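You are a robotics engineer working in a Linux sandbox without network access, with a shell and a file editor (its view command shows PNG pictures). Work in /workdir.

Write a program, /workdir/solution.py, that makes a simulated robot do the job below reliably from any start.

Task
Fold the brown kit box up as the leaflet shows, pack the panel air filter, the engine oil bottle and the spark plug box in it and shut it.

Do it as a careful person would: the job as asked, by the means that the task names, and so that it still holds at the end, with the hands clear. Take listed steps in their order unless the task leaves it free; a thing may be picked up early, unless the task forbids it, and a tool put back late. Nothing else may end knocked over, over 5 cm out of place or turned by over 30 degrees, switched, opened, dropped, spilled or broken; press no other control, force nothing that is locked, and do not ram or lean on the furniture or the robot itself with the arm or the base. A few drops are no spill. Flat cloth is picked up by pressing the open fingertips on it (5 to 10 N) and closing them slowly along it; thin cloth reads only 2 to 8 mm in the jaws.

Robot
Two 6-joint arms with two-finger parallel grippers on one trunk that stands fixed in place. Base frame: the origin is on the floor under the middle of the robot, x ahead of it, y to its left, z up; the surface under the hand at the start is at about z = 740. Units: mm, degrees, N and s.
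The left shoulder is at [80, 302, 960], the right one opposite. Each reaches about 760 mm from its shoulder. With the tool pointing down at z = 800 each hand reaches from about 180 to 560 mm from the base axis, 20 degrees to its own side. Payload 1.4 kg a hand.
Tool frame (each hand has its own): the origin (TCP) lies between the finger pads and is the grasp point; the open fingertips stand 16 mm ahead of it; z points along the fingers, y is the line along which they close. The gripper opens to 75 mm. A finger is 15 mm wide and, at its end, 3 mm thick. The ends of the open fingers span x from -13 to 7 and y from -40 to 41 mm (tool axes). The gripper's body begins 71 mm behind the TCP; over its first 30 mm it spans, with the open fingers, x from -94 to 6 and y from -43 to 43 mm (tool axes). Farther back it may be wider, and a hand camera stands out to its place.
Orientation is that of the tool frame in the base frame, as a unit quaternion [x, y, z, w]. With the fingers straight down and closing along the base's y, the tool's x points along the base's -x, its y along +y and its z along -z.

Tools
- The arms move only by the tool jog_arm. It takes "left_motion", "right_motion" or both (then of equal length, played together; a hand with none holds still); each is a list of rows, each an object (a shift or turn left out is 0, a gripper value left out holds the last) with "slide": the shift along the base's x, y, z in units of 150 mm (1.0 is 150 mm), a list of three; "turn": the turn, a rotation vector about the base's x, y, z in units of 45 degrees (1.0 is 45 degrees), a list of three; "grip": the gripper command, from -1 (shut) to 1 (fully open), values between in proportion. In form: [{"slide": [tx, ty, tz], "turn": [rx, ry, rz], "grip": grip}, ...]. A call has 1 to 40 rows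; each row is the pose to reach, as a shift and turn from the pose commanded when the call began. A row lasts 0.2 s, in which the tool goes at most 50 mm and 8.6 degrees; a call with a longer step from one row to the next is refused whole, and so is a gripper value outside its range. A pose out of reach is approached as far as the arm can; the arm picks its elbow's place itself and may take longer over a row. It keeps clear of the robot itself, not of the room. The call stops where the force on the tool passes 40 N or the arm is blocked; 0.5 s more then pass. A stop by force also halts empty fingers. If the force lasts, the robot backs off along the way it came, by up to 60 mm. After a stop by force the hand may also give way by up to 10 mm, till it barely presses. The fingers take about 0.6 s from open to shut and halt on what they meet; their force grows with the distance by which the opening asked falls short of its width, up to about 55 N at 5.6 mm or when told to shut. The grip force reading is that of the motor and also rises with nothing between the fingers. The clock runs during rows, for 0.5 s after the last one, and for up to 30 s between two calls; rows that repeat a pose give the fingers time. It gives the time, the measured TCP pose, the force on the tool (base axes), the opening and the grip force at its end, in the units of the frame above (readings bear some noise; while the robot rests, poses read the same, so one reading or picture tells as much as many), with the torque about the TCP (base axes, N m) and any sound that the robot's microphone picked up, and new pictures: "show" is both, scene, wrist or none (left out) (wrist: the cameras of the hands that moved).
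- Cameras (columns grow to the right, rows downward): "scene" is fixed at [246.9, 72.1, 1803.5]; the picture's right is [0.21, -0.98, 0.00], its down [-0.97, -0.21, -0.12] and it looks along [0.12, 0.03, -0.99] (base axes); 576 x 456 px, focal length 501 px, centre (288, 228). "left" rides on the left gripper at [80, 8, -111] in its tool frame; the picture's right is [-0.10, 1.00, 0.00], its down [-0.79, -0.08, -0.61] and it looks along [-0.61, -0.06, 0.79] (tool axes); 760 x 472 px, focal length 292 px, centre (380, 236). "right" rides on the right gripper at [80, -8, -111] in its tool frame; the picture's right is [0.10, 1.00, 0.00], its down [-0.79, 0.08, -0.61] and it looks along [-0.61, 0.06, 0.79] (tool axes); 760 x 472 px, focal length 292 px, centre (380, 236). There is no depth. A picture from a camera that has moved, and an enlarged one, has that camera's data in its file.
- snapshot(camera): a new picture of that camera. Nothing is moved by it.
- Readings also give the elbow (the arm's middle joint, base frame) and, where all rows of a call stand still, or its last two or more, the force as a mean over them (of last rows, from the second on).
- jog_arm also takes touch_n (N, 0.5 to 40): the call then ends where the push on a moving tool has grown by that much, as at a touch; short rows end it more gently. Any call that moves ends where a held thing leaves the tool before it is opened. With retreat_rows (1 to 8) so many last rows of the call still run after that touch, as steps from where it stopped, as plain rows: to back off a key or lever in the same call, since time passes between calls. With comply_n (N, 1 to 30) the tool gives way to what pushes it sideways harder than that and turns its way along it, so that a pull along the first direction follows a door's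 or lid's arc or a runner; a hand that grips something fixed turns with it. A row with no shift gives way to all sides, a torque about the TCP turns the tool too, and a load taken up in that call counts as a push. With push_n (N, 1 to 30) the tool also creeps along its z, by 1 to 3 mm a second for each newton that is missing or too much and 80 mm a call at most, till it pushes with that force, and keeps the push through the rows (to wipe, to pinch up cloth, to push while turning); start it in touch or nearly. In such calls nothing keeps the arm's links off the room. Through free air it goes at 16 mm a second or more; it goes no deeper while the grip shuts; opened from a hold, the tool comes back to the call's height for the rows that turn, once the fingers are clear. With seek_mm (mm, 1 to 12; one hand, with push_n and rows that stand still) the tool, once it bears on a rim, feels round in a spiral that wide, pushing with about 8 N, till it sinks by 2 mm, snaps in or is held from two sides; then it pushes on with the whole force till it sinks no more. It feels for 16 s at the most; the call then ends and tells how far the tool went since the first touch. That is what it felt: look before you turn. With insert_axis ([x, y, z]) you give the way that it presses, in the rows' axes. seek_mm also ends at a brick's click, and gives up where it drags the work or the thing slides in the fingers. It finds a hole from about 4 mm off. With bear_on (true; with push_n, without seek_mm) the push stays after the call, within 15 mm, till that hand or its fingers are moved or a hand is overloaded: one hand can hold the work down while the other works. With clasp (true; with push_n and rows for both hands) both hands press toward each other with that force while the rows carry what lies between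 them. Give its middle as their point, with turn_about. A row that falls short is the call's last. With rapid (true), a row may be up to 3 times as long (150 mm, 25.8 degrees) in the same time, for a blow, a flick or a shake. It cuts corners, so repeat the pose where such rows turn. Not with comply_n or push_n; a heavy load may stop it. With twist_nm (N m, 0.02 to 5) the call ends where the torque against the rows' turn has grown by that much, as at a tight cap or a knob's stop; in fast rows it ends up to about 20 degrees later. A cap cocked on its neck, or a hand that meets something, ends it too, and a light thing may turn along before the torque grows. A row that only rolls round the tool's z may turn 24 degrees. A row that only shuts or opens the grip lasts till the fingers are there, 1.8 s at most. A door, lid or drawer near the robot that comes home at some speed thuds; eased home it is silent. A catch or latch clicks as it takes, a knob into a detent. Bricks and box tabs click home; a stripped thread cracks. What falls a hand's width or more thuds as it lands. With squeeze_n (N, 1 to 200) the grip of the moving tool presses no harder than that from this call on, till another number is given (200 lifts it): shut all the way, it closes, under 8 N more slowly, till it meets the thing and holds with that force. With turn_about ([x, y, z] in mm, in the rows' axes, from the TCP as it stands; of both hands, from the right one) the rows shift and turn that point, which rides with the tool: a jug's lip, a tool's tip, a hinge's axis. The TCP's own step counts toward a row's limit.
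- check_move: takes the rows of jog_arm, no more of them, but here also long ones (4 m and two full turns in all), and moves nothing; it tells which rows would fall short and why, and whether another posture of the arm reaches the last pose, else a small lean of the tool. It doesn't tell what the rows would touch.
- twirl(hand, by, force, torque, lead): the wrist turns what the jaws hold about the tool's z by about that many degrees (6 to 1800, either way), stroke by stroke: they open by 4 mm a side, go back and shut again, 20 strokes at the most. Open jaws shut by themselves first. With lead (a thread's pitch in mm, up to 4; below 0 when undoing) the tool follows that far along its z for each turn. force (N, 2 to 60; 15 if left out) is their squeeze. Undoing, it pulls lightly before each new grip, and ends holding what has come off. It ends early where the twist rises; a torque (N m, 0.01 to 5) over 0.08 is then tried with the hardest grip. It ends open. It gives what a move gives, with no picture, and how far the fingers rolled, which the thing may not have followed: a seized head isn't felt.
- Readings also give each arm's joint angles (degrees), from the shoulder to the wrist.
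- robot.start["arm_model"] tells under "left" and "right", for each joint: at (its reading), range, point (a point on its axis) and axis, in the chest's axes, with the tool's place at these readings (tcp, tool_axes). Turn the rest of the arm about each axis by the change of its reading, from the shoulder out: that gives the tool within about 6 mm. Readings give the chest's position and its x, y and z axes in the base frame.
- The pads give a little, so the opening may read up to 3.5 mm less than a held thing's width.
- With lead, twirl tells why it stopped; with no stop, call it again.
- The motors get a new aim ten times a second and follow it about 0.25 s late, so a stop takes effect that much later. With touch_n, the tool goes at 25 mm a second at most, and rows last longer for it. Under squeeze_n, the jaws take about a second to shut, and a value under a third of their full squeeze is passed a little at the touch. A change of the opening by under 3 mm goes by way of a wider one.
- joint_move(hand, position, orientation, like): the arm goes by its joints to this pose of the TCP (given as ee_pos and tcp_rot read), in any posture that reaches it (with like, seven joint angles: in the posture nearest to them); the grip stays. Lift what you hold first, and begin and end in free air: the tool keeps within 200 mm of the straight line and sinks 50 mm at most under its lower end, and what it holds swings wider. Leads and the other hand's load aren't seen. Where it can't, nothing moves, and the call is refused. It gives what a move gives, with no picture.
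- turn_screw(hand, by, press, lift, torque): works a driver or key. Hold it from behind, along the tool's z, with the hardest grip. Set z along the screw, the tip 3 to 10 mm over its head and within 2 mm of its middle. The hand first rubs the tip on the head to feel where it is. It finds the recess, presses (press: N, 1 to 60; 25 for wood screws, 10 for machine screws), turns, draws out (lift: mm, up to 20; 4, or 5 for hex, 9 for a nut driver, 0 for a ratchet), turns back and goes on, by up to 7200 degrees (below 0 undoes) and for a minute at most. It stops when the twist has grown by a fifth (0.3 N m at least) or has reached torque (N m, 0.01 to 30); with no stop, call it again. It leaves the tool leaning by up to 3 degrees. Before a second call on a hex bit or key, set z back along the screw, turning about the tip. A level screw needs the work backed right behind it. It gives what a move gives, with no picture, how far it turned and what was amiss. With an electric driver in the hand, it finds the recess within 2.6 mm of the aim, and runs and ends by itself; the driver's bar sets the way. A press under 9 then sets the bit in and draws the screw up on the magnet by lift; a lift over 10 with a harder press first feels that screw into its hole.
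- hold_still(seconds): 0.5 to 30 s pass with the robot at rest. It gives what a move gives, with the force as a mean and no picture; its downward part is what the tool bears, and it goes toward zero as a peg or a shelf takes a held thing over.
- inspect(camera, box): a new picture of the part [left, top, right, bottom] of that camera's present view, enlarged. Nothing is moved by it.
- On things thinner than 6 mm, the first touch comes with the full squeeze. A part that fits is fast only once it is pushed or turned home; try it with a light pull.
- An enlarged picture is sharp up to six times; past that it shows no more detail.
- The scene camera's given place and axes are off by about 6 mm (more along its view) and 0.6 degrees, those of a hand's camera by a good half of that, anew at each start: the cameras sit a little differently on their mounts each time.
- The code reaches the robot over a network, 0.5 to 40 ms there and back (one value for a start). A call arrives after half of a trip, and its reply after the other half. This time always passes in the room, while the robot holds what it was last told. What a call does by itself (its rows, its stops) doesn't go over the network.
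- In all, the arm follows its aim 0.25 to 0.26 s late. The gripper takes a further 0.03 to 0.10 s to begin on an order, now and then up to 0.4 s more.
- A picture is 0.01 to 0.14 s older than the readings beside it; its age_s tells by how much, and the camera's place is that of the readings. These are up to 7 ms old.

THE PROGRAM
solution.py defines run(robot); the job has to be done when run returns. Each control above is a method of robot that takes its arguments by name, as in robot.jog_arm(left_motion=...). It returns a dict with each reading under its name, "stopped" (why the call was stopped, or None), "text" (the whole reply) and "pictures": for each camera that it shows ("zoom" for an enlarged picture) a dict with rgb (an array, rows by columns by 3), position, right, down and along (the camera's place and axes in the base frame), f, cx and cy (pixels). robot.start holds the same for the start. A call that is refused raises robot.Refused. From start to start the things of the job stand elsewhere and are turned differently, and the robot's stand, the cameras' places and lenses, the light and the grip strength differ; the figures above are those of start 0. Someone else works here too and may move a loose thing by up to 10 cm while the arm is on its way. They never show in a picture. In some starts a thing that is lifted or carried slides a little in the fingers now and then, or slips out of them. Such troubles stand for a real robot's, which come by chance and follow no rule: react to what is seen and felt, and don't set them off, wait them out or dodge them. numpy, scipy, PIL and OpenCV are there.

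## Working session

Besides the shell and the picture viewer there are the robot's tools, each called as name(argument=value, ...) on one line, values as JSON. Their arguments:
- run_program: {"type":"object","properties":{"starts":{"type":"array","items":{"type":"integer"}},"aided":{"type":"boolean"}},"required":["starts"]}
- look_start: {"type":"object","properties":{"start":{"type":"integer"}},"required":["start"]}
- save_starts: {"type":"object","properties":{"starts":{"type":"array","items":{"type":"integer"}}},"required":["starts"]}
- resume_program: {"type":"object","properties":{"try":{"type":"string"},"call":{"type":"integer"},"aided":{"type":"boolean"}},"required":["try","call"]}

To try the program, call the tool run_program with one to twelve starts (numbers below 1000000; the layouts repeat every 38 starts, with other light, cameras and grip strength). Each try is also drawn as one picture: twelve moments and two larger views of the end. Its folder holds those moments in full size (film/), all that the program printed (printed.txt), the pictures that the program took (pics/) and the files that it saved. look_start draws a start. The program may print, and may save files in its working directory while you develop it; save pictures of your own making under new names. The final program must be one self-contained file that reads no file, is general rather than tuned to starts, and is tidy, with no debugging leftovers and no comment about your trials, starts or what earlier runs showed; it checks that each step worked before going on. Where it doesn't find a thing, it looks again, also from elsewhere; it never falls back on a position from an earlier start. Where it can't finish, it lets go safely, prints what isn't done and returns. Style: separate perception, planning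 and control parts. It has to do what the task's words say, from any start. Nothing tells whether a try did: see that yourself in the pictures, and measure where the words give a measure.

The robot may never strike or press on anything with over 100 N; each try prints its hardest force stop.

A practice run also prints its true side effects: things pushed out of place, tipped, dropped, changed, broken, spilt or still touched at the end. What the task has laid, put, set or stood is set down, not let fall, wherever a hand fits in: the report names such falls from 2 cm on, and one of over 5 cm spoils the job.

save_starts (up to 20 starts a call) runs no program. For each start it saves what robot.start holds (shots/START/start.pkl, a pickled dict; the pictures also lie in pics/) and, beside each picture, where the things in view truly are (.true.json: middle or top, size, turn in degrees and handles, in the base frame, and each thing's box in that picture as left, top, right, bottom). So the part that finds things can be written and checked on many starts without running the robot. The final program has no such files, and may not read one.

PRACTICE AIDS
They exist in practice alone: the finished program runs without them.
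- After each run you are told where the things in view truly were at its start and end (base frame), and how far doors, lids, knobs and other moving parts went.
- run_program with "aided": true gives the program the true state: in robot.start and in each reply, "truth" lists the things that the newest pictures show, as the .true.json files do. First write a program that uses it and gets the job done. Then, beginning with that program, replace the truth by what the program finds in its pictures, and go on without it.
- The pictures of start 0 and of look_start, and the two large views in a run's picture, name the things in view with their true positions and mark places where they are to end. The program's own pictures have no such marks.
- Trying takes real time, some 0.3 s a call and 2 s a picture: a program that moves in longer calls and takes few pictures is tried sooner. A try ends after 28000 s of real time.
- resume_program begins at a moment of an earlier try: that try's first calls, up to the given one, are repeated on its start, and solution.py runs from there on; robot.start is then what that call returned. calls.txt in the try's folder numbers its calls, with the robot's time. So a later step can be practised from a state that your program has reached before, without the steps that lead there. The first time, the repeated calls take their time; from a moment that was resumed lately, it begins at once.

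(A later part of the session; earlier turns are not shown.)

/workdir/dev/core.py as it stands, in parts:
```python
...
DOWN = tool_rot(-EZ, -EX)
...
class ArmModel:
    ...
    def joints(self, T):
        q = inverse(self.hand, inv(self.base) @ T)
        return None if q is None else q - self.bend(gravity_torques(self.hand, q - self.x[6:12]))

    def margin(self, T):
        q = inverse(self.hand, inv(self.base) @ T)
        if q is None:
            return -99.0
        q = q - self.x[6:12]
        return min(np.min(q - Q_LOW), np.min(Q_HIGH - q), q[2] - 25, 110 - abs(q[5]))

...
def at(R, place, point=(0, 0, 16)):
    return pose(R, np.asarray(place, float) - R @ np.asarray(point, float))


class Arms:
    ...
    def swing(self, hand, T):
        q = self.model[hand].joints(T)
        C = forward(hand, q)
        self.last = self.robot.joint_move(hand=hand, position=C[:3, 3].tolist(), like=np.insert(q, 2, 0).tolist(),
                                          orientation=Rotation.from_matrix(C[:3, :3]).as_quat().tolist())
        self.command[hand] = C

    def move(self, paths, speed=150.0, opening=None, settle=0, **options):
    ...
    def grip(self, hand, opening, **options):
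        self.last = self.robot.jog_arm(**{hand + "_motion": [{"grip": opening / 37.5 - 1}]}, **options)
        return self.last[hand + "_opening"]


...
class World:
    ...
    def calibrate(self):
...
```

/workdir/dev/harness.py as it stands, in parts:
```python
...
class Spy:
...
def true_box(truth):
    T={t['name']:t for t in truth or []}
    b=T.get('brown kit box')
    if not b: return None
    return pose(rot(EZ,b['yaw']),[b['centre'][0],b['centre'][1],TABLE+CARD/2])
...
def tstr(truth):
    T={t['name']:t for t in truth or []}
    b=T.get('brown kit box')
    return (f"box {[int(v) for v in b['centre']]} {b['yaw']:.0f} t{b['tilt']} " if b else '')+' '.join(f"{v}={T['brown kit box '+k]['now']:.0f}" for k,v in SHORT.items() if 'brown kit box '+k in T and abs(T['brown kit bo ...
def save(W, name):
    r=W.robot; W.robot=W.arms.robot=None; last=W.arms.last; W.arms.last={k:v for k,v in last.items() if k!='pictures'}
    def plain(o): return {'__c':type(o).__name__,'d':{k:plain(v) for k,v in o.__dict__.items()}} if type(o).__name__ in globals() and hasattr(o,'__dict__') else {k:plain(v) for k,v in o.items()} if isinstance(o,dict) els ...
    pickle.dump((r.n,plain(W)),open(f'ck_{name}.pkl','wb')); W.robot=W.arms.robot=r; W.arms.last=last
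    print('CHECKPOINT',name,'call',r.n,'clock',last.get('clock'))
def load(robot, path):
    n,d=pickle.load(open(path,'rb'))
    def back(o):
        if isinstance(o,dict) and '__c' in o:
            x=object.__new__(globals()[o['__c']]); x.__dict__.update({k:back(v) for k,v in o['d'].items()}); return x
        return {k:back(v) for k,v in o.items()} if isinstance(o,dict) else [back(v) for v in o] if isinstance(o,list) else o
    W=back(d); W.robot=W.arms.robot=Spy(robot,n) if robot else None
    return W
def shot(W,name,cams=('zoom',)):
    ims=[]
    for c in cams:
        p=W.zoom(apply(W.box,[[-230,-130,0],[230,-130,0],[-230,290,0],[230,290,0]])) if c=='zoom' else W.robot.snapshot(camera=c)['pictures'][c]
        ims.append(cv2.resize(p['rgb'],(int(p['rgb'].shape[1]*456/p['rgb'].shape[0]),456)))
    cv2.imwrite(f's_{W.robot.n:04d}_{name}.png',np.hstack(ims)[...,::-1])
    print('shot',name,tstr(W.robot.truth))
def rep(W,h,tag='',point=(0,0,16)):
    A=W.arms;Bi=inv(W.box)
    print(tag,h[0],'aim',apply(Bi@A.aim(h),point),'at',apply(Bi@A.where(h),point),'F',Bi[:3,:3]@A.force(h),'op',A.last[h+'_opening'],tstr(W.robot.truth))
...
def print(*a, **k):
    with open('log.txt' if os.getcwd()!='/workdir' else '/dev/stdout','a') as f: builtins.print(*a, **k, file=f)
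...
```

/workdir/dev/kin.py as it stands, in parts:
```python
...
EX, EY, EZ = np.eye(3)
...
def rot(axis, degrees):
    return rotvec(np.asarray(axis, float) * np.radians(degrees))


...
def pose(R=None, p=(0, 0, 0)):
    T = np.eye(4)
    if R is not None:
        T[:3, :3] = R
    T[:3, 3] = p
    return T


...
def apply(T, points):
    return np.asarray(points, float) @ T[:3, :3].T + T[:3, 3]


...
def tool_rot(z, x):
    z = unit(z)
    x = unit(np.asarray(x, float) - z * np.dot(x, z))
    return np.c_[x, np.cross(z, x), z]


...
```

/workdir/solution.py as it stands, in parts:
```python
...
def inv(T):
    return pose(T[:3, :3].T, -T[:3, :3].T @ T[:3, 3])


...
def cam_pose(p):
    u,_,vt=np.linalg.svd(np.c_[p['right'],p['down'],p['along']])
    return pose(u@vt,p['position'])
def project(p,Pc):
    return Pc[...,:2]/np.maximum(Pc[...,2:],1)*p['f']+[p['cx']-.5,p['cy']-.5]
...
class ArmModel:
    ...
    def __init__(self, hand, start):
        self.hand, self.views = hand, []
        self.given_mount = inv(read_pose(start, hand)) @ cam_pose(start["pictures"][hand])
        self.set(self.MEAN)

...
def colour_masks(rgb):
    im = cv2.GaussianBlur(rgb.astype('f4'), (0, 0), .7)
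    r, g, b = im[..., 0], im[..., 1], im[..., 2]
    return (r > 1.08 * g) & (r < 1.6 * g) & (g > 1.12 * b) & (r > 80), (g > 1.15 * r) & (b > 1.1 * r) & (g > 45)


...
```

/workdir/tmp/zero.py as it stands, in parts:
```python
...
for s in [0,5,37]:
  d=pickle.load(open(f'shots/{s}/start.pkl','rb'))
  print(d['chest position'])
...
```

View /workdir/tmp/a.png

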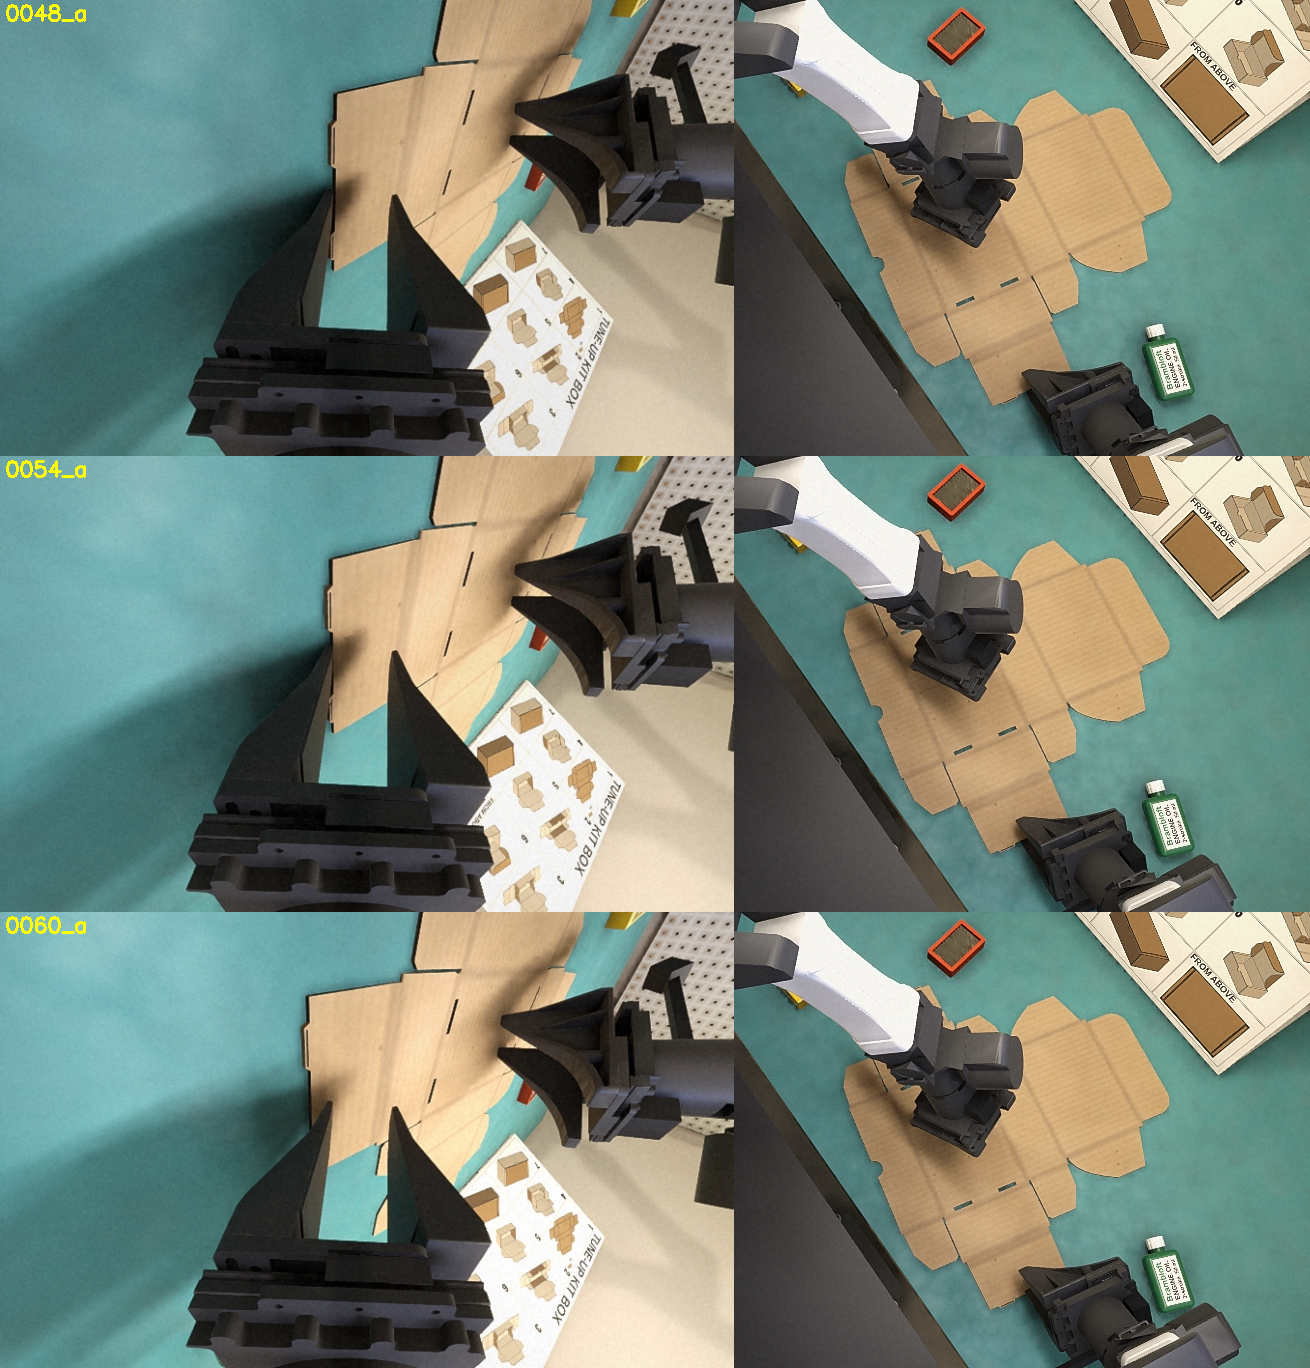

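```bash
cd /workdir && sed -i "s/^cd \/workdir; d=/cd \/workdir; rm -f tmp\/a.png; d=/; s/s=min(1,1500\/M.shape\[1\],1400/s=min(1,1300\/M.shape[1],1000/" lg && cat > dev/e2.py <<'EOF'
def main(robot):
    W=load(robot,'/workdir/runs/007_start26/ck_cal.pkl');A=W.arms;robot=W.robot;B=W.box
    robot.snapshot(camera='scene')
    h='left'
    R=rot(EZ,-90)@rot(EY,-25)@DOWN
    A.swing(h,at(R,apply(B,[-75,45,60])));A.grip(h,20)
    A.move({h:at(R,apply(B,[-75,45,-7]))},speed=60);rep(W,h)
    h='right';op=30;pt=(0,-op/2,16)
    for name,F,edge,th in [('side',np.eye(4),215,15),('front',pose(rot(EZ,-90),[75,0,0]),117.4,10)]:
        R=rot(EY,th)@tool_rot(-EZ,-EY);pt=(0,-op/2,16)
        if name=='front': R=R@rot(EZ,180);pt=(0,op/2,16)
        P=lambda x,z:B@F@at(R,[edge+x,0,z],pt)
        print(A.model[h].joints(P(6,70)))
        A.move({h:P(6,70)});A.grip(h,op)
        A.move({h:P(6,8)})
        for x,z in [(6,0),(6,-2),(0,-2),(-5,-2),(-10,-2),(-10,2),(-10,5),(-10,8),(-11,12),(-13,18),(-15,24)]:
            A.move({h:P(x,z)},speed=30,settle=2);rep(W,h,'',pt)
        shot(W,'a',('right','zoom'))
        A.move({h:[P(15,24),P(15,70)]});rep(W,h,'',pt)
EOF
./mk dev/e2.py
```

```text
(no output)
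```

resume_program(try="007_start26", call=34, aided=true)

```text
start 26: the program ran to its end; ended at 82 s after 39 calls; force stops 0; side effects: kit box is still touched; picture: runs/011_start26/film.png
truly, at the start (base frame, mm): brown kit box middle [351.0, -29.0, 741.0], turned -103.0 degrees; panel air filter middle [518.0, 199.0, 750.0], turned 10.0 degrees; brown kit box inside top [355.0, -29.0, 743.0], turned -103.0 degrees; engine oil bottle middle [455.0, -308.0, 752.0], turned 67.0 degrees; spark plug box middle [294.0, 295.0, 752.0], turned -84.0 degrees; brown kit box right outer wall middle [324.0, -148.0, 741.0], turned to -0.0 degrees (shut 90.0, open 0.0); brown kit box right wall top middle [317.0, -180.0, 741.0], turned to 0.0 degrees (shut 90.0, open 0.0); brown kit box right front ear middle [241.0, -123.0, 741.0], turned to -0.0 degrees (shut 90.0, open 0.0); brown kit box right inner wall middle [310.0, -211.0, 741.0], turned to 0.0 degrees (shut 90.0, open 0.0); brown kit box right back ear middle [410.0, -161.0, 741.0], turned to 0.0 degrees (shut 90.0, open 0.0); brown kit box front wall middle [265.0, -10.0, 741.0], turned to 0.0 degrees (shut 90.0, open 0.0); brown kit box back wall middle [437.0, -48.0, 741.0], turned to -0.0 degrees (shut 90.0, open 0.0); brown kit box left front ear middle [292.0, 104.0, 741.0], turned to -0.0 degrees (shut 90.0, open 0.0); brown kit box right lid wing middle [500.0, -168.0, 741.0], turned to 0.0 degrees (shut 90.0, open 0.0); brown kit box lid middle [521.0, -67.0, 741.0], turned to -0.0 degrees (shut 90.0, open 0.0); brown kit box left outer wall middle [378.0, 91.0, 741.0], turned to -0.0 degrees (shut 90.0, open 0.0)
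truly, at the end (base frame, mm): brown kit box middle [353.0, -30.0, 741.0], turned -102.0 degrees; panel air filter middle [518.0, 199.0, 750.0], turned 10.0 degrees; brown kit box inside top [357.0, -31.0, 743.0], turned -102.0 degrees; engine oil bottle middle [455.0, -308.0, 752.0], turned 67.0 degrees; spark plug box middle [294.0, 295.0, 752.0], turned -84.0 degrees; brown kit box left back ear middle [461.0, 65.0, 742.0], turned to 0.0 degrees (shut 90.0, open 0.0); brown kit box left outer wall middle [378.0, 90.0, 742.0], turned to 0.0 degrees (shut 90.0, open 0.0); brown kit box left wall top middle [385.0, 121.0, 742.0], turned to -0.0 degrees (shut 90.0, open 0.0); brown kit box back wall middle [439.0, -48.0, 741.0], turned to 0.0 degrees (shut 90.0, open 0.0); brown kit box right front ear middle [244.0, -126.0, 742.0], turned to 0.0 degrees (shut 90.0, open 0.0); brown kit box left inner wall middle [391.0, 152.0, 742.0], turned to -0.0 degrees (shut 90.0, open 0.0); brown kit box front wall middle [267.0, -12.0, 742.0], turned to -0.0 degrees (shut 90.0, open 0.0); brown kit box left front ear middle [292.0, 101.0, 742.0], turned to 0.0 degrees (shut 90.0, open 0.0); brown kit box left lid wing middle [546.0, 35.0, 742.0], turned to 0.0 degrees (shut 90.0, open 0.0); brown kit box lid middle [523.0, -66.0, 742.0], turned to -0.0 degrees (shut 90.0, open 0.0); brown kit box right outer wall middle [327.0, -150.0, 742.0], turned to 0.0 degrees (shut 90.0, open 0.0)
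truly, parts that move: brown kit box right outer wall turns from 90 (shut) to 0 (open) degrees: -0 at the start, -0 to -0 on the way, 0 at the end; brown kit box right wall top turns from 90 (shut) to 0 (open) degrees: 0 at the start, 0 to 0 on the way, -0 at the end; brown kit box right front ear turns from 90 (shut) to 0 (open) degrees: -0 at the start, -0 to -0 on the way, 0 at the end; brown kit box right inner wall turns from 90 (shut) to 0 (open) degrees: 0 at the start, 0 to 0 on the way, -0 at the end; brown kit box right back ear turns from 90 (shut) to 0 (open) degrees: 0 at the start, 0 to 0 on the way, -0 at the end; brown kit box front wall turns from 90 (shut) to 0 (open) degrees: 0 at the start, 0 to 0 on the way, -0 at the end; brown kit box back wall turns from 90 (shut) to 0 (open) degrees: -0 at the start, -0 to -0 on the way, 0 at the end; brown kit box left front ear turns from 90 (shut) to 0 (open) degrees: -0 at the start, -0 to -0 on the way, 0 at the end
```

```bash
/workdir/lg
```

```text
runs/011_start26
 l aim [-75.   44.9  -7. ] at [-75.1  43.6   0.6] F [-2.7 -4.5 17.2] op 19.7 box [351, -29, 741] -103 t0 
[  2.4  12.3 129.   35.7  74.7  16.9]
 r aim [221.  -0.  -0.] at [221.7  -0.5   0.8] F [0.2 0.  1.2] op 30.2 box [351, -29, 741] -103 t0 
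 r aim [221.  -0.  -2.] at [221.9  -0.5  -1. ] F [0.1 0.1 1.6] op 30.2 box [351, -29, 741] -103 t0 
 r aim [215.  -0.  -2.] at [221.   -0.9  -1.5] F [ 3.9 -0.6  5.7] op 30.4 box [351, -29, 741] -103 t0 
 r aim [210.  -0.  -2.] at [220.5  -1.3  -1.8] F [ 5.7 -1.1  7.9] op 30.7 box [351, -29, 741] -103 t0 
 r aim [205.  -0.  -2.] at [218.8  -1.6  -1.9] F [6.7 0.7 9.1] op 30.7 box [351, -29, 741] -103 t0 
 r aim [205.  -0.   2.] at [212.4  -2.    0.4] F [ 2.   0.3 -1.6] op 30.4 box [351, -29, 741] -103 t0 
 r aim [205.  -0.   5.] at [208.5  -1.6   3.3] F [ 0.3  0.3 -2.1] op 30.2 box [351, -29, 741] -103 t0 
 r aim [205.  -0.   8.] at [207.5  -0.2   6.6] F [ 0.5  0.6 -2.3] op 30.2 box [351, -29, 741] -103 t0 
 r aim [204.  -0.  12.] at [206.1   0.8  10.4] F [ 0.7  0.6 -2.2] op 30.2 box [351, -29, 741] -103 t0 
 r aim [202.  -0.  18.] at [203.7   0.2  16.6] F [ 0.2  0.3 -1.8] op 30.2 box [351, -29, 741] -103 t0 
 r aim [200.  -0.  24.] at [201.7   0.1  22.8] F [ 0.7  0.2 -1.7] op 30.2 box [351, -29, 741] -103 t0 
shot a box [351, -29, 741] -103 t0 
 r aim [230.  -0.  70.] at [230.8   0.1  68.4] F [-0.   0.1 -1.7] op 30.2 box [351, -29, 741] -103 t0 
[ 60.9  16.8 121.4  39.2  98.5 -15.3]
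 r aim [  75.1 -123.4   -0. ] at [  75.2 -124.8    0.4] F [ 0.6 -0.2  1.6] op 30.2 box [351, -29, 741] -103 t0 
 r aim [  75.1 -123.4   -2. ] at [  74.9 -124.9   -1. ] F [0.1 0.  1.1] op 30.2 box [351, -29, 741] -103 t0 
 r aim [  75.1 -117.4   -2. ] at [  75.6 -121.6   -1.8] F [ 0.4 -3.   4. ] op 30.4 box [351, -29, 741] -103 t0 
 r aim [  75.1 -112.4   -2. ] at [  75.7 -115.2   -1.6] F [ 1.9 -1.1  1.1] op 30.2 box [351, -29, 741] -103 t0 
 r aim [  75.1 -107.4   -2. ] at [  76.9 -112.9   -1.6] F [ 1.9 -3.2  2.2] op 30.4 box [352, -30, 742] -102 t0 
 r aim [  75.1 -107.4    2. ] at [  76.5 -112.9   -0.6] F [-0.  -1.  -1.8] op 30.4 box [352, -30, 742] -102 t0 
 r aim [  75.1 -107.4    5. ] at [  75.1 -109.6    2.9] F [-0.6 -0.1 -2.1] op 30.2 box [353, -30, 742] -102 t0 
 r aim [  75.1 -107.4    8. ] at [  74.4 -109.4    6.2] F [-1.6 -0.1 -2. ] op 30.2 box [353, -30, 742] -102 t0 
 r aim [  75.1 -106.4   12. ] at [  74.2 -109.1    9.5] F [-0.4 -0.6 -1.8] op 30.2 box [353, -30, 742] -102 t0 
 r aim [  75.1 -104.4   18. ] at [  75.  -106.6   16.7] F [-0.4 -0.2 -2. ] op 30.2 box [353, -30, 742] -102 t0 
 r aim [  75.  -102.4   24. ] at [  74.5 -104.7   22.2] F [-0.7 -0.6 -1.7] op 30.2 box [353, -30, 741] -102 t0 
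shot a box [353, -30, 741] -102 t0 
 r aim [  75.  -132.4   70. ] at [  75.3 -133.8   68.7] F [-0.  -0.3 -1.6] op 30.2 box [353, -30, 741] -102 t0 
real 59
```

```bash
cd /workdir && cat > tmp/lay.py <<'EOF'
import sys;sys.path.insert(0,'.')
from solution import *
ims=[]
cell=6
Y,X=np.meshgrid(-np.arange(-780,780,cell),-np.arange(-1150,100,cell))
for s in range(38):
    d=pickle.load(open(f'shots/{s}/start.pkl','rb'));p=d['pictures']['scene']
    uv=project(p,apply(inv(cam_pose(p)),np.dstack([X,Y,X*0+740.]))).astype('f4')
    im=cv2.remap(p['rgb'],uv[...,0],uv[...,1],cv2.INTER_AREA)
    teal=cv2.morphologyEx(colour_masks(im)[1].astype('u1'),cv2.MORPH_OPEN,np.ones((3,3)))>0
    (cx,cy),(w,h),a=cv2.minAreaRect(np.c_[X[teal],Y[teal]].astype('f4'))
    if a>45: a-=90;w,h=h,w
    print(s,'edge %.0f ang %.1f w %.0f h %.0f cy %.0f'%(cx+cy*np.tan(np.radians(a))-w/2/np.cos(np.radians(a)),a,w,h,cy),end=' | ')
    for y in (300,-300): cv2.circle(im,((780-y)//cell,(1150-60)//cell),3,(255,0,0),-1)
    cv2.putText(im,str(s),(3,15),0,.5,(255,255,0));ims.append(im)
ims+=[ims[0]*0]*4
cv2.imwrite('tmp/a.png',np.vstack([np.hstack(ims[k:k+7]) for k in range(0,42,7)])[...,::-1])
EOF
python3 tmp/lay.py | cat; for g in osmesa egl; do MUJOCO_GL=$g python3 -c "
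import mujoco
m=mujoco.MjModel.from_xml_string('<mujoco><worldbody><geom size=\"1\"/></worldbody></mujoco>');r=mujoco.Renderer(m);print('ok')" 2>&1 | tail -1; done
```

```text
0 edge 193 ang 0.9 w 701 h 1199 cy 64 | 1 edge 242 ang 0.4 w 703 h 1201 cy -58 | 2 edge 202 ang 0.0 w 702 h 978 cy 105 | 3 edge 152 ang 1.2 w 675 h 1115 cy 60 | 4 edge 352 ang 0.0 w 702 h 1200 cy -54 | 5 edge 334 ang 0.0 w 696 h 1206 cy 39 | 6 edge 286 ang 0.0 w 702 h 1206 cy -45 | 7 edge 249 ang -0.6 w 694 h 1183 cy -61 | 8 edge 310 ang 0.7 w 702 h 1198 cy 2 | 9 edge 293 ang -0.6 w 698 h 1151 cy 22 | 10 edge 292 ang 0.0 w 696 h 1116 cy 36 | 11 edge 161 ang -0.7 w 684 h 1133 cy -5 | 12 edge -68 ang 0.0 w 924 h 1200 cy -96 | 13 edge -71 ang 1.1 w 1054 h 1328 cy -65 | 14 edge 190 ang 0.0 w 690 h 1182 cy 51 | 15 edge 256 ang 0.0 w 690 h 1152 cy -48 | 16 edge 196 ang 0.0 w 696 h 1194 cy -3 | 17 edge -18 ang -0.3 w 950 h 1200 cy 7 | 18 edge 152 ang 0.5 w 689 h 1185 cy -50 | 19 edge 214 ang 0.0 w 708 h 1116 cy -48 | 20 edge 286 ang 0.0 w 690 h 1182 cy 45 | 21 edge 220 ang 0.0 w 690 h 1074 cy 39 | 22 edge 196 ang 0.0 w 702 h 1206 cy 9 | 23 edge 196 ang 0.0 w 696 h 1068 cy 102 | 24 edge 200 ang -0.5 w 695 h 1182 cy 15 | 25 edge 196 ang -44.6 w 699 h 981 cy -167 | 26 edge 202 ang 0.0 w 696 h 1110 cy 33 | 27 edge -56 ang 0.0 w 960 h 1194 cy -51 | 28 edge 300 ang 0.7 w 695 h 1189 cy 3 | 29 edge 202 ang 0.5 w 687 h 1176 cy -95 | 30 edge 250 ang -0.0 w 696 h 1182 cy -9 | 31 edge 172 ang 0.0 w 690 h 1182 cy -3 | 32 edge 148 ang 0.0 w 696 h 1200 cy -96 | 33 edge 304 ang -0.0 w 690 h 1176 cy -30 | 34 edge 310 ang 0.0 w 702 h 1200 cy 6 | 35 edge -98 ang -0.0 w 996 h 1194 cy 57 | 36 edge 181 ang 0.5 w 703 h 1204 cy -5 | 37 edge -92 ang 1.0 w 1006 h 1107 cy -4 | AttributeError: 'NoneType' object has no attribute 'glGetError'
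AttributeError: 'NoneType' object has no attribute 'eglQueryString'
```

View /workdir/tmp/a.png

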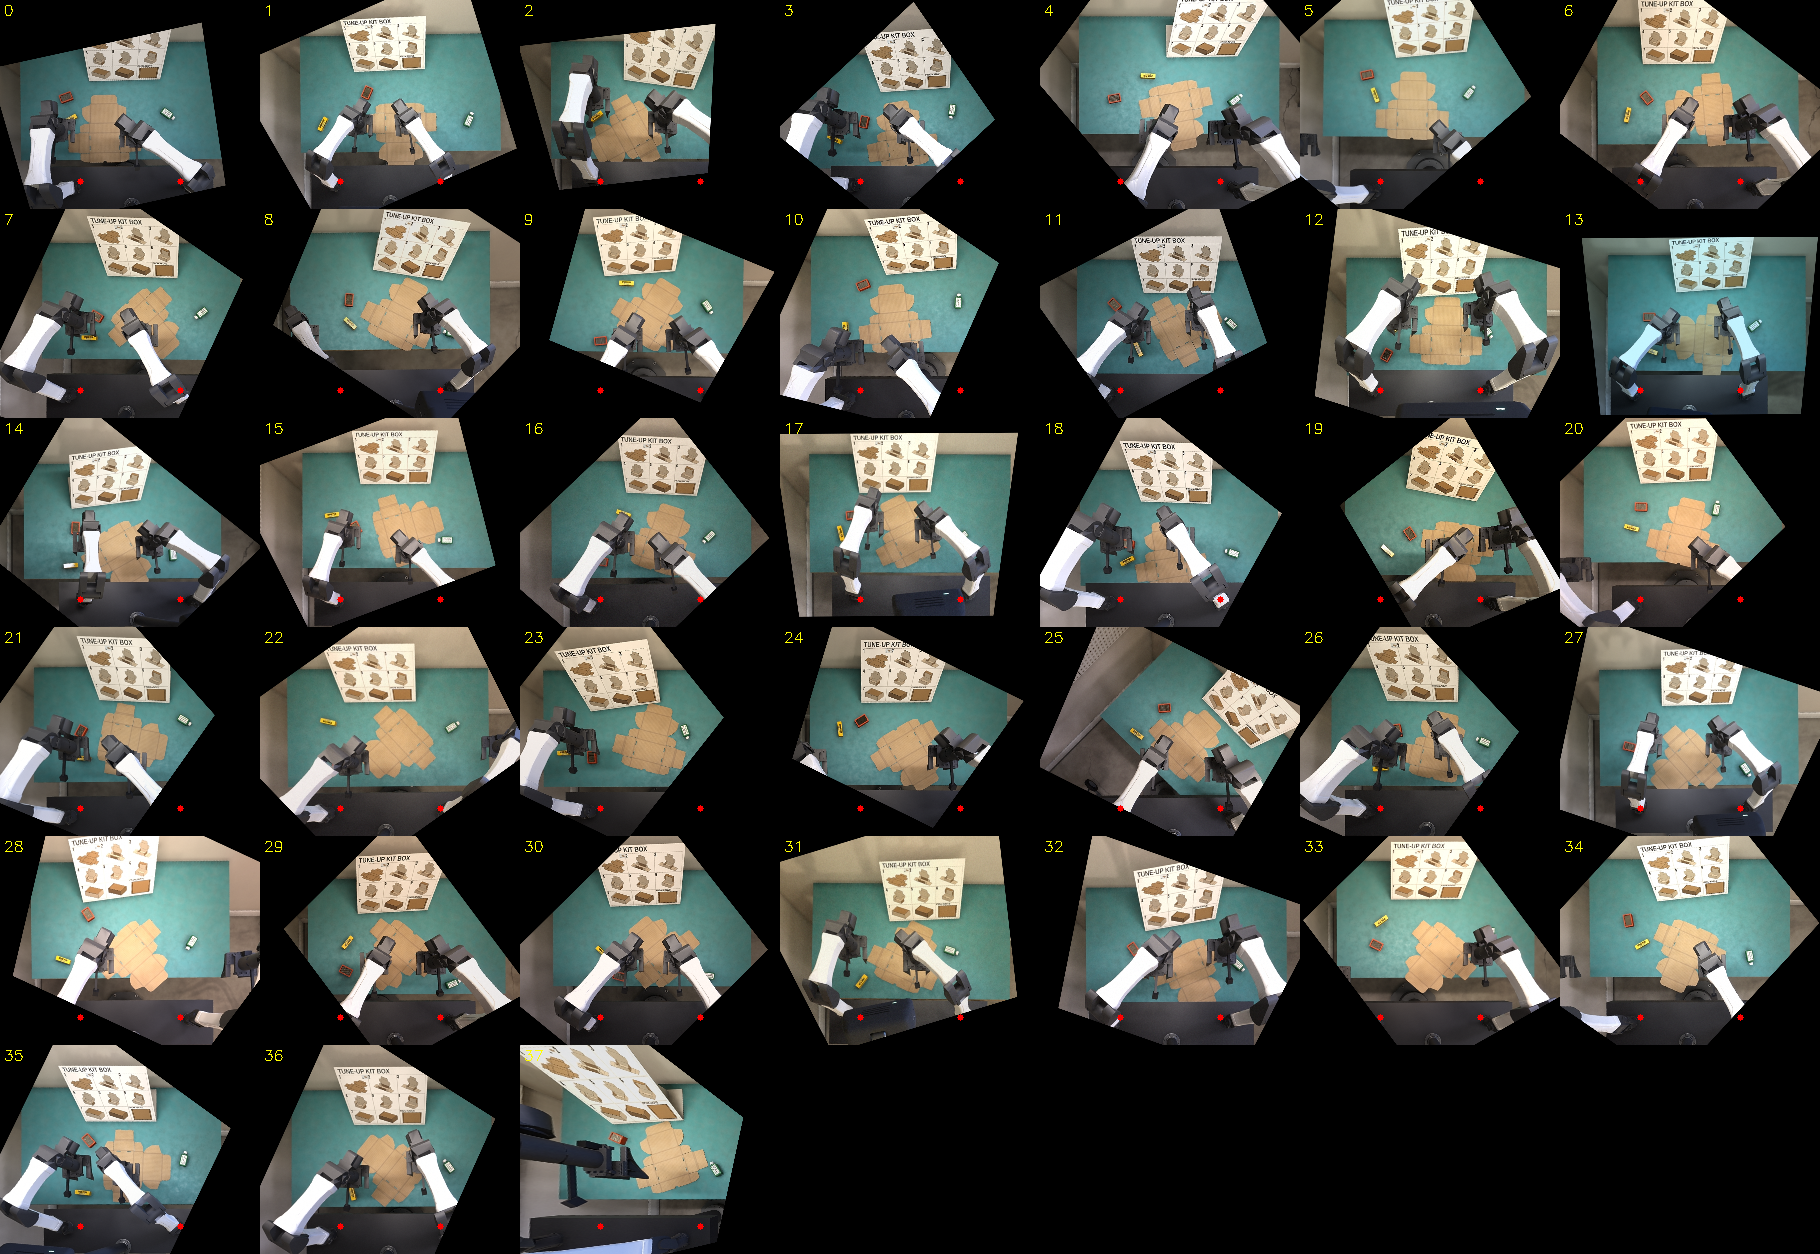

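```bash
cd /workdir && cat > dev/e2.py <<'EOF'
def main(robot):
    W=load(robot,'/workdir/runs/007_start26/ck_cal.pkl');A=W.arms;robot=W.robot;B=W.box
    robot.snapshot(camera='scene')
    h='left';op=70
    R=tool_rot(-EZ,-EX)   # y = +Y : inner finger at +y
    pin=(0,op/2,16);pout=(0,-op/2,16)
    P=lambda y,z,a:B@at(rot(EX,-a)@R,[-40,y,z],pin)
    A.swing(h,P(-52,60,0));A.grip(h,op)
    A.move({h:P(-52,10,-3.5)})
    for y,z,a in [(-52,2,-3.5),(-52,.5,-3.5),(-45,.5,-3.5),(-45,-2,-2.5),(-45,-8,-2)]:
        A.move({h:P(y,z,a)},speed=30,settle=2);rep(W,h,'in',pin);rep(W,h,'out',pout)
    A.grip(h,0,squeeze_n=6);rep(W,h,'out',pout)
    shot(W,'a',(h,'zoom'))
    for a in [0,2,5,10,15,20,25,30]:
        if A.model[h].margin(P(-45,-8,a))<0: break
        A.move({h:P(-45,-8,a)},speed=15,settle=2);rep(W,h,'out',pout)
    shot(W,'a',(h,'zoom'))
    A.grip(h,75);rep(W,h,'out',pout)
    A.move({h:P(-52,6,a-5)},speed=30,settle=2);rep(W,h,'out',pout)
    robot.hold_still(seconds=10);rep(W,h)
EOF
./mk dev/e2.py
```

```text
(no output)
```

resume_program(try="007_start26", call=34, aided=true)

```text
start 26: the program ran to its end; ended at 78 s after 26 calls; force stops 0; side effects: none; picture: runs/012_start26/film.png
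truly, at the start (base frame, mm): brown kit box middle [351.0, -29.0, 741.0], turned -103.0 degrees; panel air filter middle [518.0, 199.0, 750.0], turned 10.0 degrees; brown kit box inside top [355.0, -29.0, 743.0], turned -103.0 degrees; engine oil bottle middle [455.0, -308.0, 752.0], turned 67.0 degrees; spark plug box middle [294.0, 295.0, 752.0], turned -84.0 degrees; brown kit box right outer wall middle [324.0, -148.0, 741.0], turned to -0.0 degrees (shut 90.0, open 0.0); brown kit box right wall top middle [317.0, -180.0, 741.0], turned to 0.0 degrees (shut 90.0, open 0.0); brown kit box right front ear middle [241.0, -123.0, 741.0], turned to -0.0 degrees (shut 90.0, open 0.0); brown kit box right inner wall middle [310.0, -211.0, 741.0], turned to 0.0 degrees (shut 90.0, open 0.0); brown kit box right back ear middle [410.0, -161.0, 741.0], turned to 0.0 degrees (shut 90.0, open 0.0); brown kit box front wall middle [265.0, -10.0, 741.0], turned to 0.0 degrees (shut 90.0, open 0.0); brown kit box back wall middle [437.0, -48.0, 741.0], turned to -0.0 degrees (shut 90.0, open 0.0); brown kit box left front ear middle [292.0, 104.0, 741.0], turned to -0.0 degrees (shut 90.0, open 0.0); brown kit box right lid wing middle [500.0, -168.0, 741.0], turned to 0.0 degrees (shut 90.0, open 0.0); brown kit box lid middle [521.0, -67.0, 741.0], turned to -0.0 degrees (shut 90.0, open 0.0); brown kit box left outer wall middle [378.0, 91.0, 741.0], turned to -0.0 degrees (shut 90.0, open 0.0)
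truly, at the end (base frame, mm): brown kit box middle [348.0, -26.0, 742.0], turned -103.0 degrees; panel air filter middle [518.0, 199.0, 750.0], turned 10.0 degrees; brown kit box inside top [352.0, -27.0, 743.0], turned -103.0 degrees; engine oil bottle middle [455.0, -308.0, 752.0], turned 67.0 degrees; brown kit box front wall middle [262.0, -7.0, 742.0], turned to 0.1 degrees (shut 90.0, open 0.0); brown kit box left front ear middle [288.0, 106.0, 742.0], turned to 0.0 degrees (shut 90.0, open 0.0); brown kit box left outer wall middle [374.0, 94.0, 742.0], turned to 0.2 degrees (shut 90.0, open 0.0); brown kit box right front ear middle [238.0, -121.0, 742.0], turned to 0.0 degrees (shut 90.0, open 0.0); brown kit box left inner wall middle [388.0, 156.0, 742.0], turned to -0.0 degrees (shut 90.0, open 0.0); brown kit box back wall middle [434.0, -45.0, 742.0], turned to -0.0 degrees (shut 90.0, open 0.0); brown kit box right outer wall middle [321.0, -146.0, 742.0], turned to 0.0 degrees (shut 90.0, open 0.0); brown kit box left back ear middle [458.0, 68.0, 742.0], turned to 0.0 degrees (shut 90.0, open 0.0); brown kit box right wall top middle [314.0, -177.0, 742.0], turned to 0.0 degrees (shut 90.0, open 0.0); brown kit box right back ear middle [407.0, -158.0, 742.0], turned to 0.0 degrees (shut 90.0, open 0.0); brown kit box right inner wall middle [307.0, -208.0, 742.0], turned to 0.0 degrees (shut 90.0, open 0.0); brown kit box lid middle [518.0, -64.0, 742.0], turned to 0.0 degrees (shut 90.0, open 0.0)
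truly, parts that move: brown kit box right outer wall turns from 90 (shut) to 0 (open) degrees: -0 at the start, -0 to 0.1 on the way, 0 at the end; brown kit box right wall top turns from 90 (shut) to 0 (open) degrees: 0 at the start, 0 to 0 on the way, 0 at the end; brown kit box right front ear turns from 90 (shut) to 0 (open) degrees: -0 at the start, -0 to -0 on the way, 0 at the end; brown kit box right inner wall turns from 90 (shut) to 0 (open) degrees: 0 at the start, 0 to 0 on the way, 0 at the end; brown kit box right back ear turns from 90 (shut) to 0 (open) degrees: 0 at the start, 0 to 0 on the way, 0 at the end; brown kit box front wall turns from 90 (shut) to 0 (open) degrees: 0 at the start, 0 to 8 on the way, 0.1 at the end; brown kit box back wall turns from 90 (shut) to 0 (open) degrees: -0 at the start, -0 to -0 on the way, -0 at the end; brown kit box left front ear turns from 90 (shut) to 0 (open) degrees: -0 at the start, -0 to -0 on the way, 0 at the end
```

```bash
/workdir/lg
```

```text
runs/012_start26
in l aim [-40. -52.   2.] at [-39.  -52.8   3.3] F [-0.1 -0.   1.6] op 69.9 box [351, -29, 741] -103 t0 
out l aim [ -40.  -121.9   -2.3] at [ -39.1 -122.7   -0.7] F [-0.1 -0.   1.6] op 69.9 box [351, -29, 741] -103 t0 
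in l aim [-40.  -52.    0.5] at [-38.9 -53.    1.7] F [-0.3 -0.1  1.6] op 69.9 box [351, -29, 741] -103 t0 
out l aim [ -40.  -121.9   -3.8] at [ -39.1 -122.8   -2.3] F [-0.3 -0.1  1.6] op 69.9 box [351, -29, 741] -103 t0 
in l aim [-40.  -45.    0.5] at [-40.7 -49.9   0.6] F [-1.6 -3.2  1.8] op 70.1 box [351, -29, 741] -103 t0 
out l aim [ -40.  -114.9   -3.8] at [ -40.1 -119.9   -2.5] F [-1.6 -3.2  1.8] op 70.1 box [351, -29, 741] -103 t0 
in l aim [-40. -45.  -2.] at [-41.  -49.1   0.1] F [-1.  -3.1  3.9] op 69.9 box [352, -29, 741] -103 t0 
out l aim [ -40.  -115.    -5.1] at [ -40.5 -119.1   -2.3] F [-1.  -3.1  3.9] op 69.9 box [352, -29, 741] -103 t0 
in l aim [-40. -45.  -8.] at [-41.6 -49.3  -1.5] F [ 1.  -6.4 16.3] op 69.5 box [352, -29, 741] -103 t0 
out l aim [ -40.  -115.   -10.4] at [ -41.1 -119.3   -3.2] F [ 1.  -6.4 16.3] op 69.5 box [352, -29, 741] -103 t0 
out l aim [ -40.  -115.   -10.4] at [ -41.6 -119.2   -3.1] F [ 1.7 -5.6 16.9] op 60.9 box [352, -29, 741] -103 t0 F=1 Lo=1
shot a box [352, -29, 741] -103 t0 F=1 Lo=1
out l aim [ -40. -115.   -8.] at [ -41.2 -119.2   -1. ] F [ 0.9 -5.9 14. ] op 60.7 box [352, -29, 741] -103 t0 F=3 Lo=1
out l aim [ -40.  -115.    -5.6] at [ -41.4 -118.9    1.8] F [ 1.1 -5.4 14.2] op 60.7 box [352, -29, 741] -103 t0 F=5 Lo=1
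out l aim [ -40.1 -114.8   -1.9] at [ -41.3 -118.8    5.2] F [ 0.7 -4.8 12.1] op 60.7 box [352, -29, 741] -103 t0 F=8 Lo=1
out l aim [ -40.  -114.     4.2] at [ -41.  -111.6    8.2] F [ 0.8 -0.2  8.9] op 34.9 box [349, -27, 742] -103 t0 F=0 Lo=0
out l aim [ -40.  -112.6   10.1] at [ -40.5 -111.1   11.1] F [-1.3 -0.9  3.3] op 5.7 box [345, -26, 742] -102 t0 Lo=0
out l aim [ -40.  -110.8   15.9] at [ -39.9 -110.3   16.5] F [-2.  -3.5  1.4] op 0.0 box [345, -26, 742] -102 t0 Lo=0
out l aim [ -40.  -108.5   21.6] at [ -39.9 -107.9   22.4] F [-2.1 -3.2  0.8] op 0.0 box [345, -26, 742] -102 t0 Lo=0
out l aim [ -40.  -105.6   27. ] at [ -40.4 -104.8   27.5] F [-1.4 -3.2  0.8] op 0.0 box [345, -26, 742] -102 t0 Lo=0
shot a box [345, -26, 742] -102 t0 Lo=0
out l aim [ -40.  -105.6   27. ] at [ -40.9 -119.8   41. ] F [ 0.1 -2.7  3.9] op 74.1 box [346, -26, 742] -102 t0 F=0 Lo=0 Ro=0
out l aim [ -40.  -115.5   35.6] at [ -40.1 -117.3   35.7] F [ 1.9  3.7 -1.2] op 74.5 box [348, -26, 742] -103 t0 F=0 Lo=0
 l aim [-40.  -83.7  20.8] at [-39.9 -85.7  20.5] F [ 1.9  3.7 -1.2] op 74.5 box [348, -26, 742] -103 t0 F=0 Lo=0
real 54
```

View /workdir/tmp/a.png

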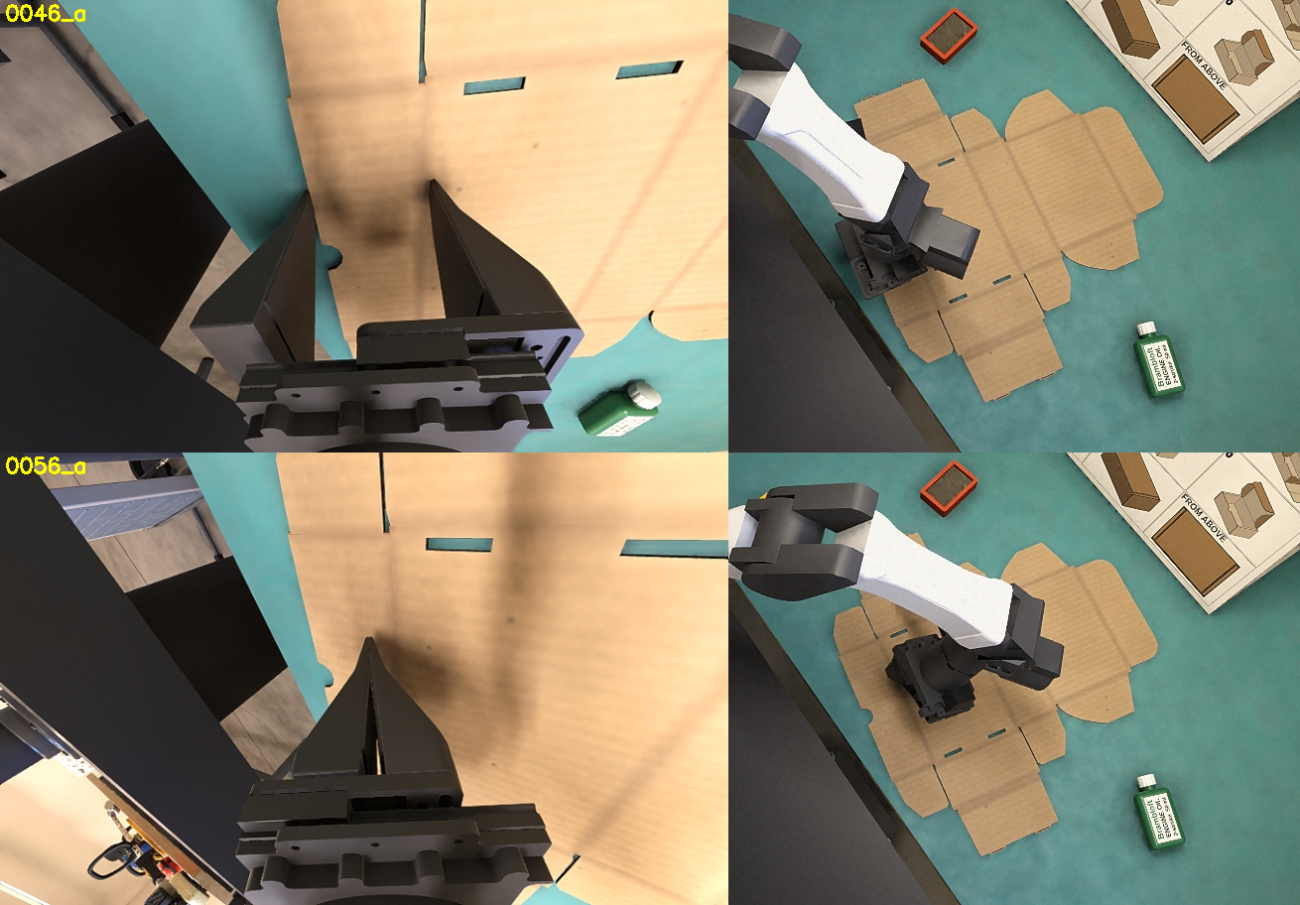

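```bash
cd /workdir && cat > dev/e4.py <<'EOF'
def main(robot):
    robot=Spy(robot);W=World(robot);A=W.arms
    W.calibrate();save(W,'cal')
    robot.snapshot(camera='scene')
    B=W.box;h='left'
    R=rot(EZ,-60)@rot(EY,-10)@DOWN
    T=at(R,apply(B,[0,40,-5]));G=pose(rot(EZ,-90),[340,0,B[2,3]])
    A.swing(h,at(R,apply(B,[0,40,60])));A.move({h:T},speed=60);rep(W,h)
    T2=G@inv(B)@T
    A.move({h:T2},speed=40);rep(W,h)
    A.move({h:pose(None,[0,0,60])@T2});rep(W,h)
    W.box=B=true_box(robot.truth)
    A.grip(h,20)
    R=rot(EZ,-90)@rot(EY,-30)@DOWN
    A.move({h:[at(R,apply(B,[-70,35,40])),at(R,apply(B,[-70,35,-7]))]},speed=60);rep(W,h)
    save(W,'hold')
    h='right';pt=(0,37.5,16)
    R=rot(EX,45)@tool_rot(-EZ,EX)
    pt=(0,-37.5*np.sign(R[2,1]),16)
    P=lambda a,r=48:B@at(R,[60,-59-r*np.cos(np.radians(a)),r*np.sin(np.radians(a))],pt)
    A.swing(h,P(30,120))
    robot.snapshot(camera='left')
    A.move({h:[P(-15,80),P(-20)]});rep(W,h,'',pt)
    low=-20
    for top in [15,30,45,60,90,120,150,165]:
        A.move({h:[P(a) for a in np.linspace(low,top,int((top-low)/8))]},speed=60,settle=4);rep(W,h,f'top {top}',pt)
        if top==120: shot(W,'a',(h,'left'))
        low=max(-20,top-90)
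        A.move({h:[P(a) for a in np.linspace(top,low,int((top-low)/12))]},speed=100);print('back',tstr(robot.truth))
        robot.hold_still(seconds=8);print('later',tstr(robot.truth))
    robot.hold_still(seconds=30);print('later',tstr(robot.truth))
    shot(W,'a',(h,'left'))
EOF
./mk dev/e4.py
```

```text
(no output)
```

run_program(starts=[20], aided=true)

```text
start 20: the program ran to its end; ended at 48 s after 43 calls; force stops 0; side effects: kit box is still touched; picture: runs/013_start20/film.png
truly, at the start (base frame, mm): brown kit box middle [395.0, 50.0, 741.0], turned -103.0 degrees; panel air filter middle [624.0, 298.0, 750.0], turned 89.0 degrees; brown kit box inside top [399.0, 49.0, 743.0], turned -103.0 degrees; engine oil bottle middle [614.0, -149.0, 752.0], turned -11.0 degrees; spark plug box middle [498.0, 354.0, 752.0], turned 75.0 degrees; brown kit box right front ear middle [284.0, -43.0, 741.0], turned to -0.0 degrees (shut 90.0, open 0.0); brown kit box right outer wall middle [367.0, -69.0, 741.0], turned to -0.0 degrees (shut 90.0, open 0.0); brown kit box right wall top middle [360.0, -100.0, 741.0], turned to 0.0 degrees (shut 90.0, open 0.0); brown kit box front wall middle [310.0, 70.0, 741.0], turned to 0.0 degrees (shut 90.0, open 0.0); brown kit box right inner wall middle [353.0, -131.0, 741.0], turned to 0.0 degrees (shut 90.0, open 0.0); brown kit box right back ear middle [453.0, -82.0, 741.0], turned to 0.0 degrees (shut 90.0, open 0.0); brown kit box back wall middle [481.0, 30.0, 741.0], turned to -0.0 degrees (shut 90.0, open 0.0); brown kit box left front ear middle [337.0, 183.0, 741.0], turned to -0.0 degrees (shut 90.0, open 0.0); brown kit box left outer wall middle [423.0, 170.0, 741.0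], turned to -0.0 degrees (shut 90.0, open 0.0); brown kit box right lid wing middle [543.0, -90.0, 741.0], turned to 0.0 degrees (shut 90.0, open 0.0); brown kit box left wall top middle [431.0, 201.0, 741.0], turned to 0.0 degrees (shut 90.0, open 0.0)
truly, at the end (base frame, mm): brown kit box middle [370.0, 25.0, 741.0], turned -102.0 degrees; panel air filter middle [624.0, 298.0, 750.0], turned 89.0 degrees; brown kit box inside top [374.0, 24.0, 743.0], turned -102.0 degrees; engine oil bottle middle [614.0, -149.0, 752.0], turned -11.0 degrees; spark plug box middle [498.0, 354.0, 752.0], turned 75.0 degrees; brown kit box left outer wall middle [396.0, 144.0, 742.0], turned to 0.0 degrees (shut 90.0, open 0.0); brown kit box left back ear middle [479.0, 120.0, 741.0], turned to 0.0 degrees (shut 90.0, open 0.0); brown kit box left wall top middle [402.0, 176.0, 742.0], turned to 0.0 degrees (shut 90.0, open 0.0); brown kit box back wall middle [457.0, 6.0, 741.0], turned to 0.0 degrees (shut 90.0, open 0.0); brown kit box left inner wall middle [409.0, 207.0, 742.0], turned to 0.0 degrees (shut 90.0, open 0.0); brown kit box left front ear middle [310.0, 156.0, 742.0], turned to 0.0 degrees (shut 90.0, open 0.0); brown kit box front wall middle [285.0, 43.0, 742.0], turned to 0.1 degrees (shut 90.0, open 0.0); brown kit box left lid wing middle [564.0, 89.0, 742.0], turned to 0.0 degrees (shut 90.0, open 0.0); brown kit box lid middle [541.0, -11.0, 742.0], turned to -0.0 degrees (shut 90.0, open 0.0); brown kit box right back ear middle [431.0, -107.0, 742.0], turned to 0.0 degrees (shut 90.0, open 0.0); brown kit box right outer wall middle [345.0, -95.0, 742.0], turned to 0.1 degrees (shut 90.0, open 0.0)
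truly, parts that move: brown kit box right front ear turns from 90 (shut) to 0 (open) degrees: -0 at the start, -0 to -0 on the way, 0 at the end; brown kit box right outer wall turns from 90 (shut) to 0 (open) degrees: -0 at the start, -0 to 0.2 on the way, 0.1 at the end; brown kit box right wall top turns from 90 (shut) to 0 (open) degrees: 0 at the start, 0 to 0 on the way, -0 at the end; brown kit box front wall turns from 90 (shut) to 0 (open) degrees: 0 at the start, 0 to 0.1 on the way, 0.1 at the end; brown kit box right inner wall turns from 90 (shut) to 0 (open) degrees: 0 at the start, 0 to 0 on the way, -0 at the end; brown kit box right back ear turns from 90 (shut) to 0 (open) degrees: 0 at the start, 0 to 0 on the way, 0 at the end; brown kit box back wall turns from 90 (shut) to 0 (open) degrees: -0 at the start, -0 to -0 on the way, 0 at the end; brown kit box left front ear turns from 90 (shut) to 0 (open) degrees: -0 at the start, -0 to -0 on the way, 0 at the end
```

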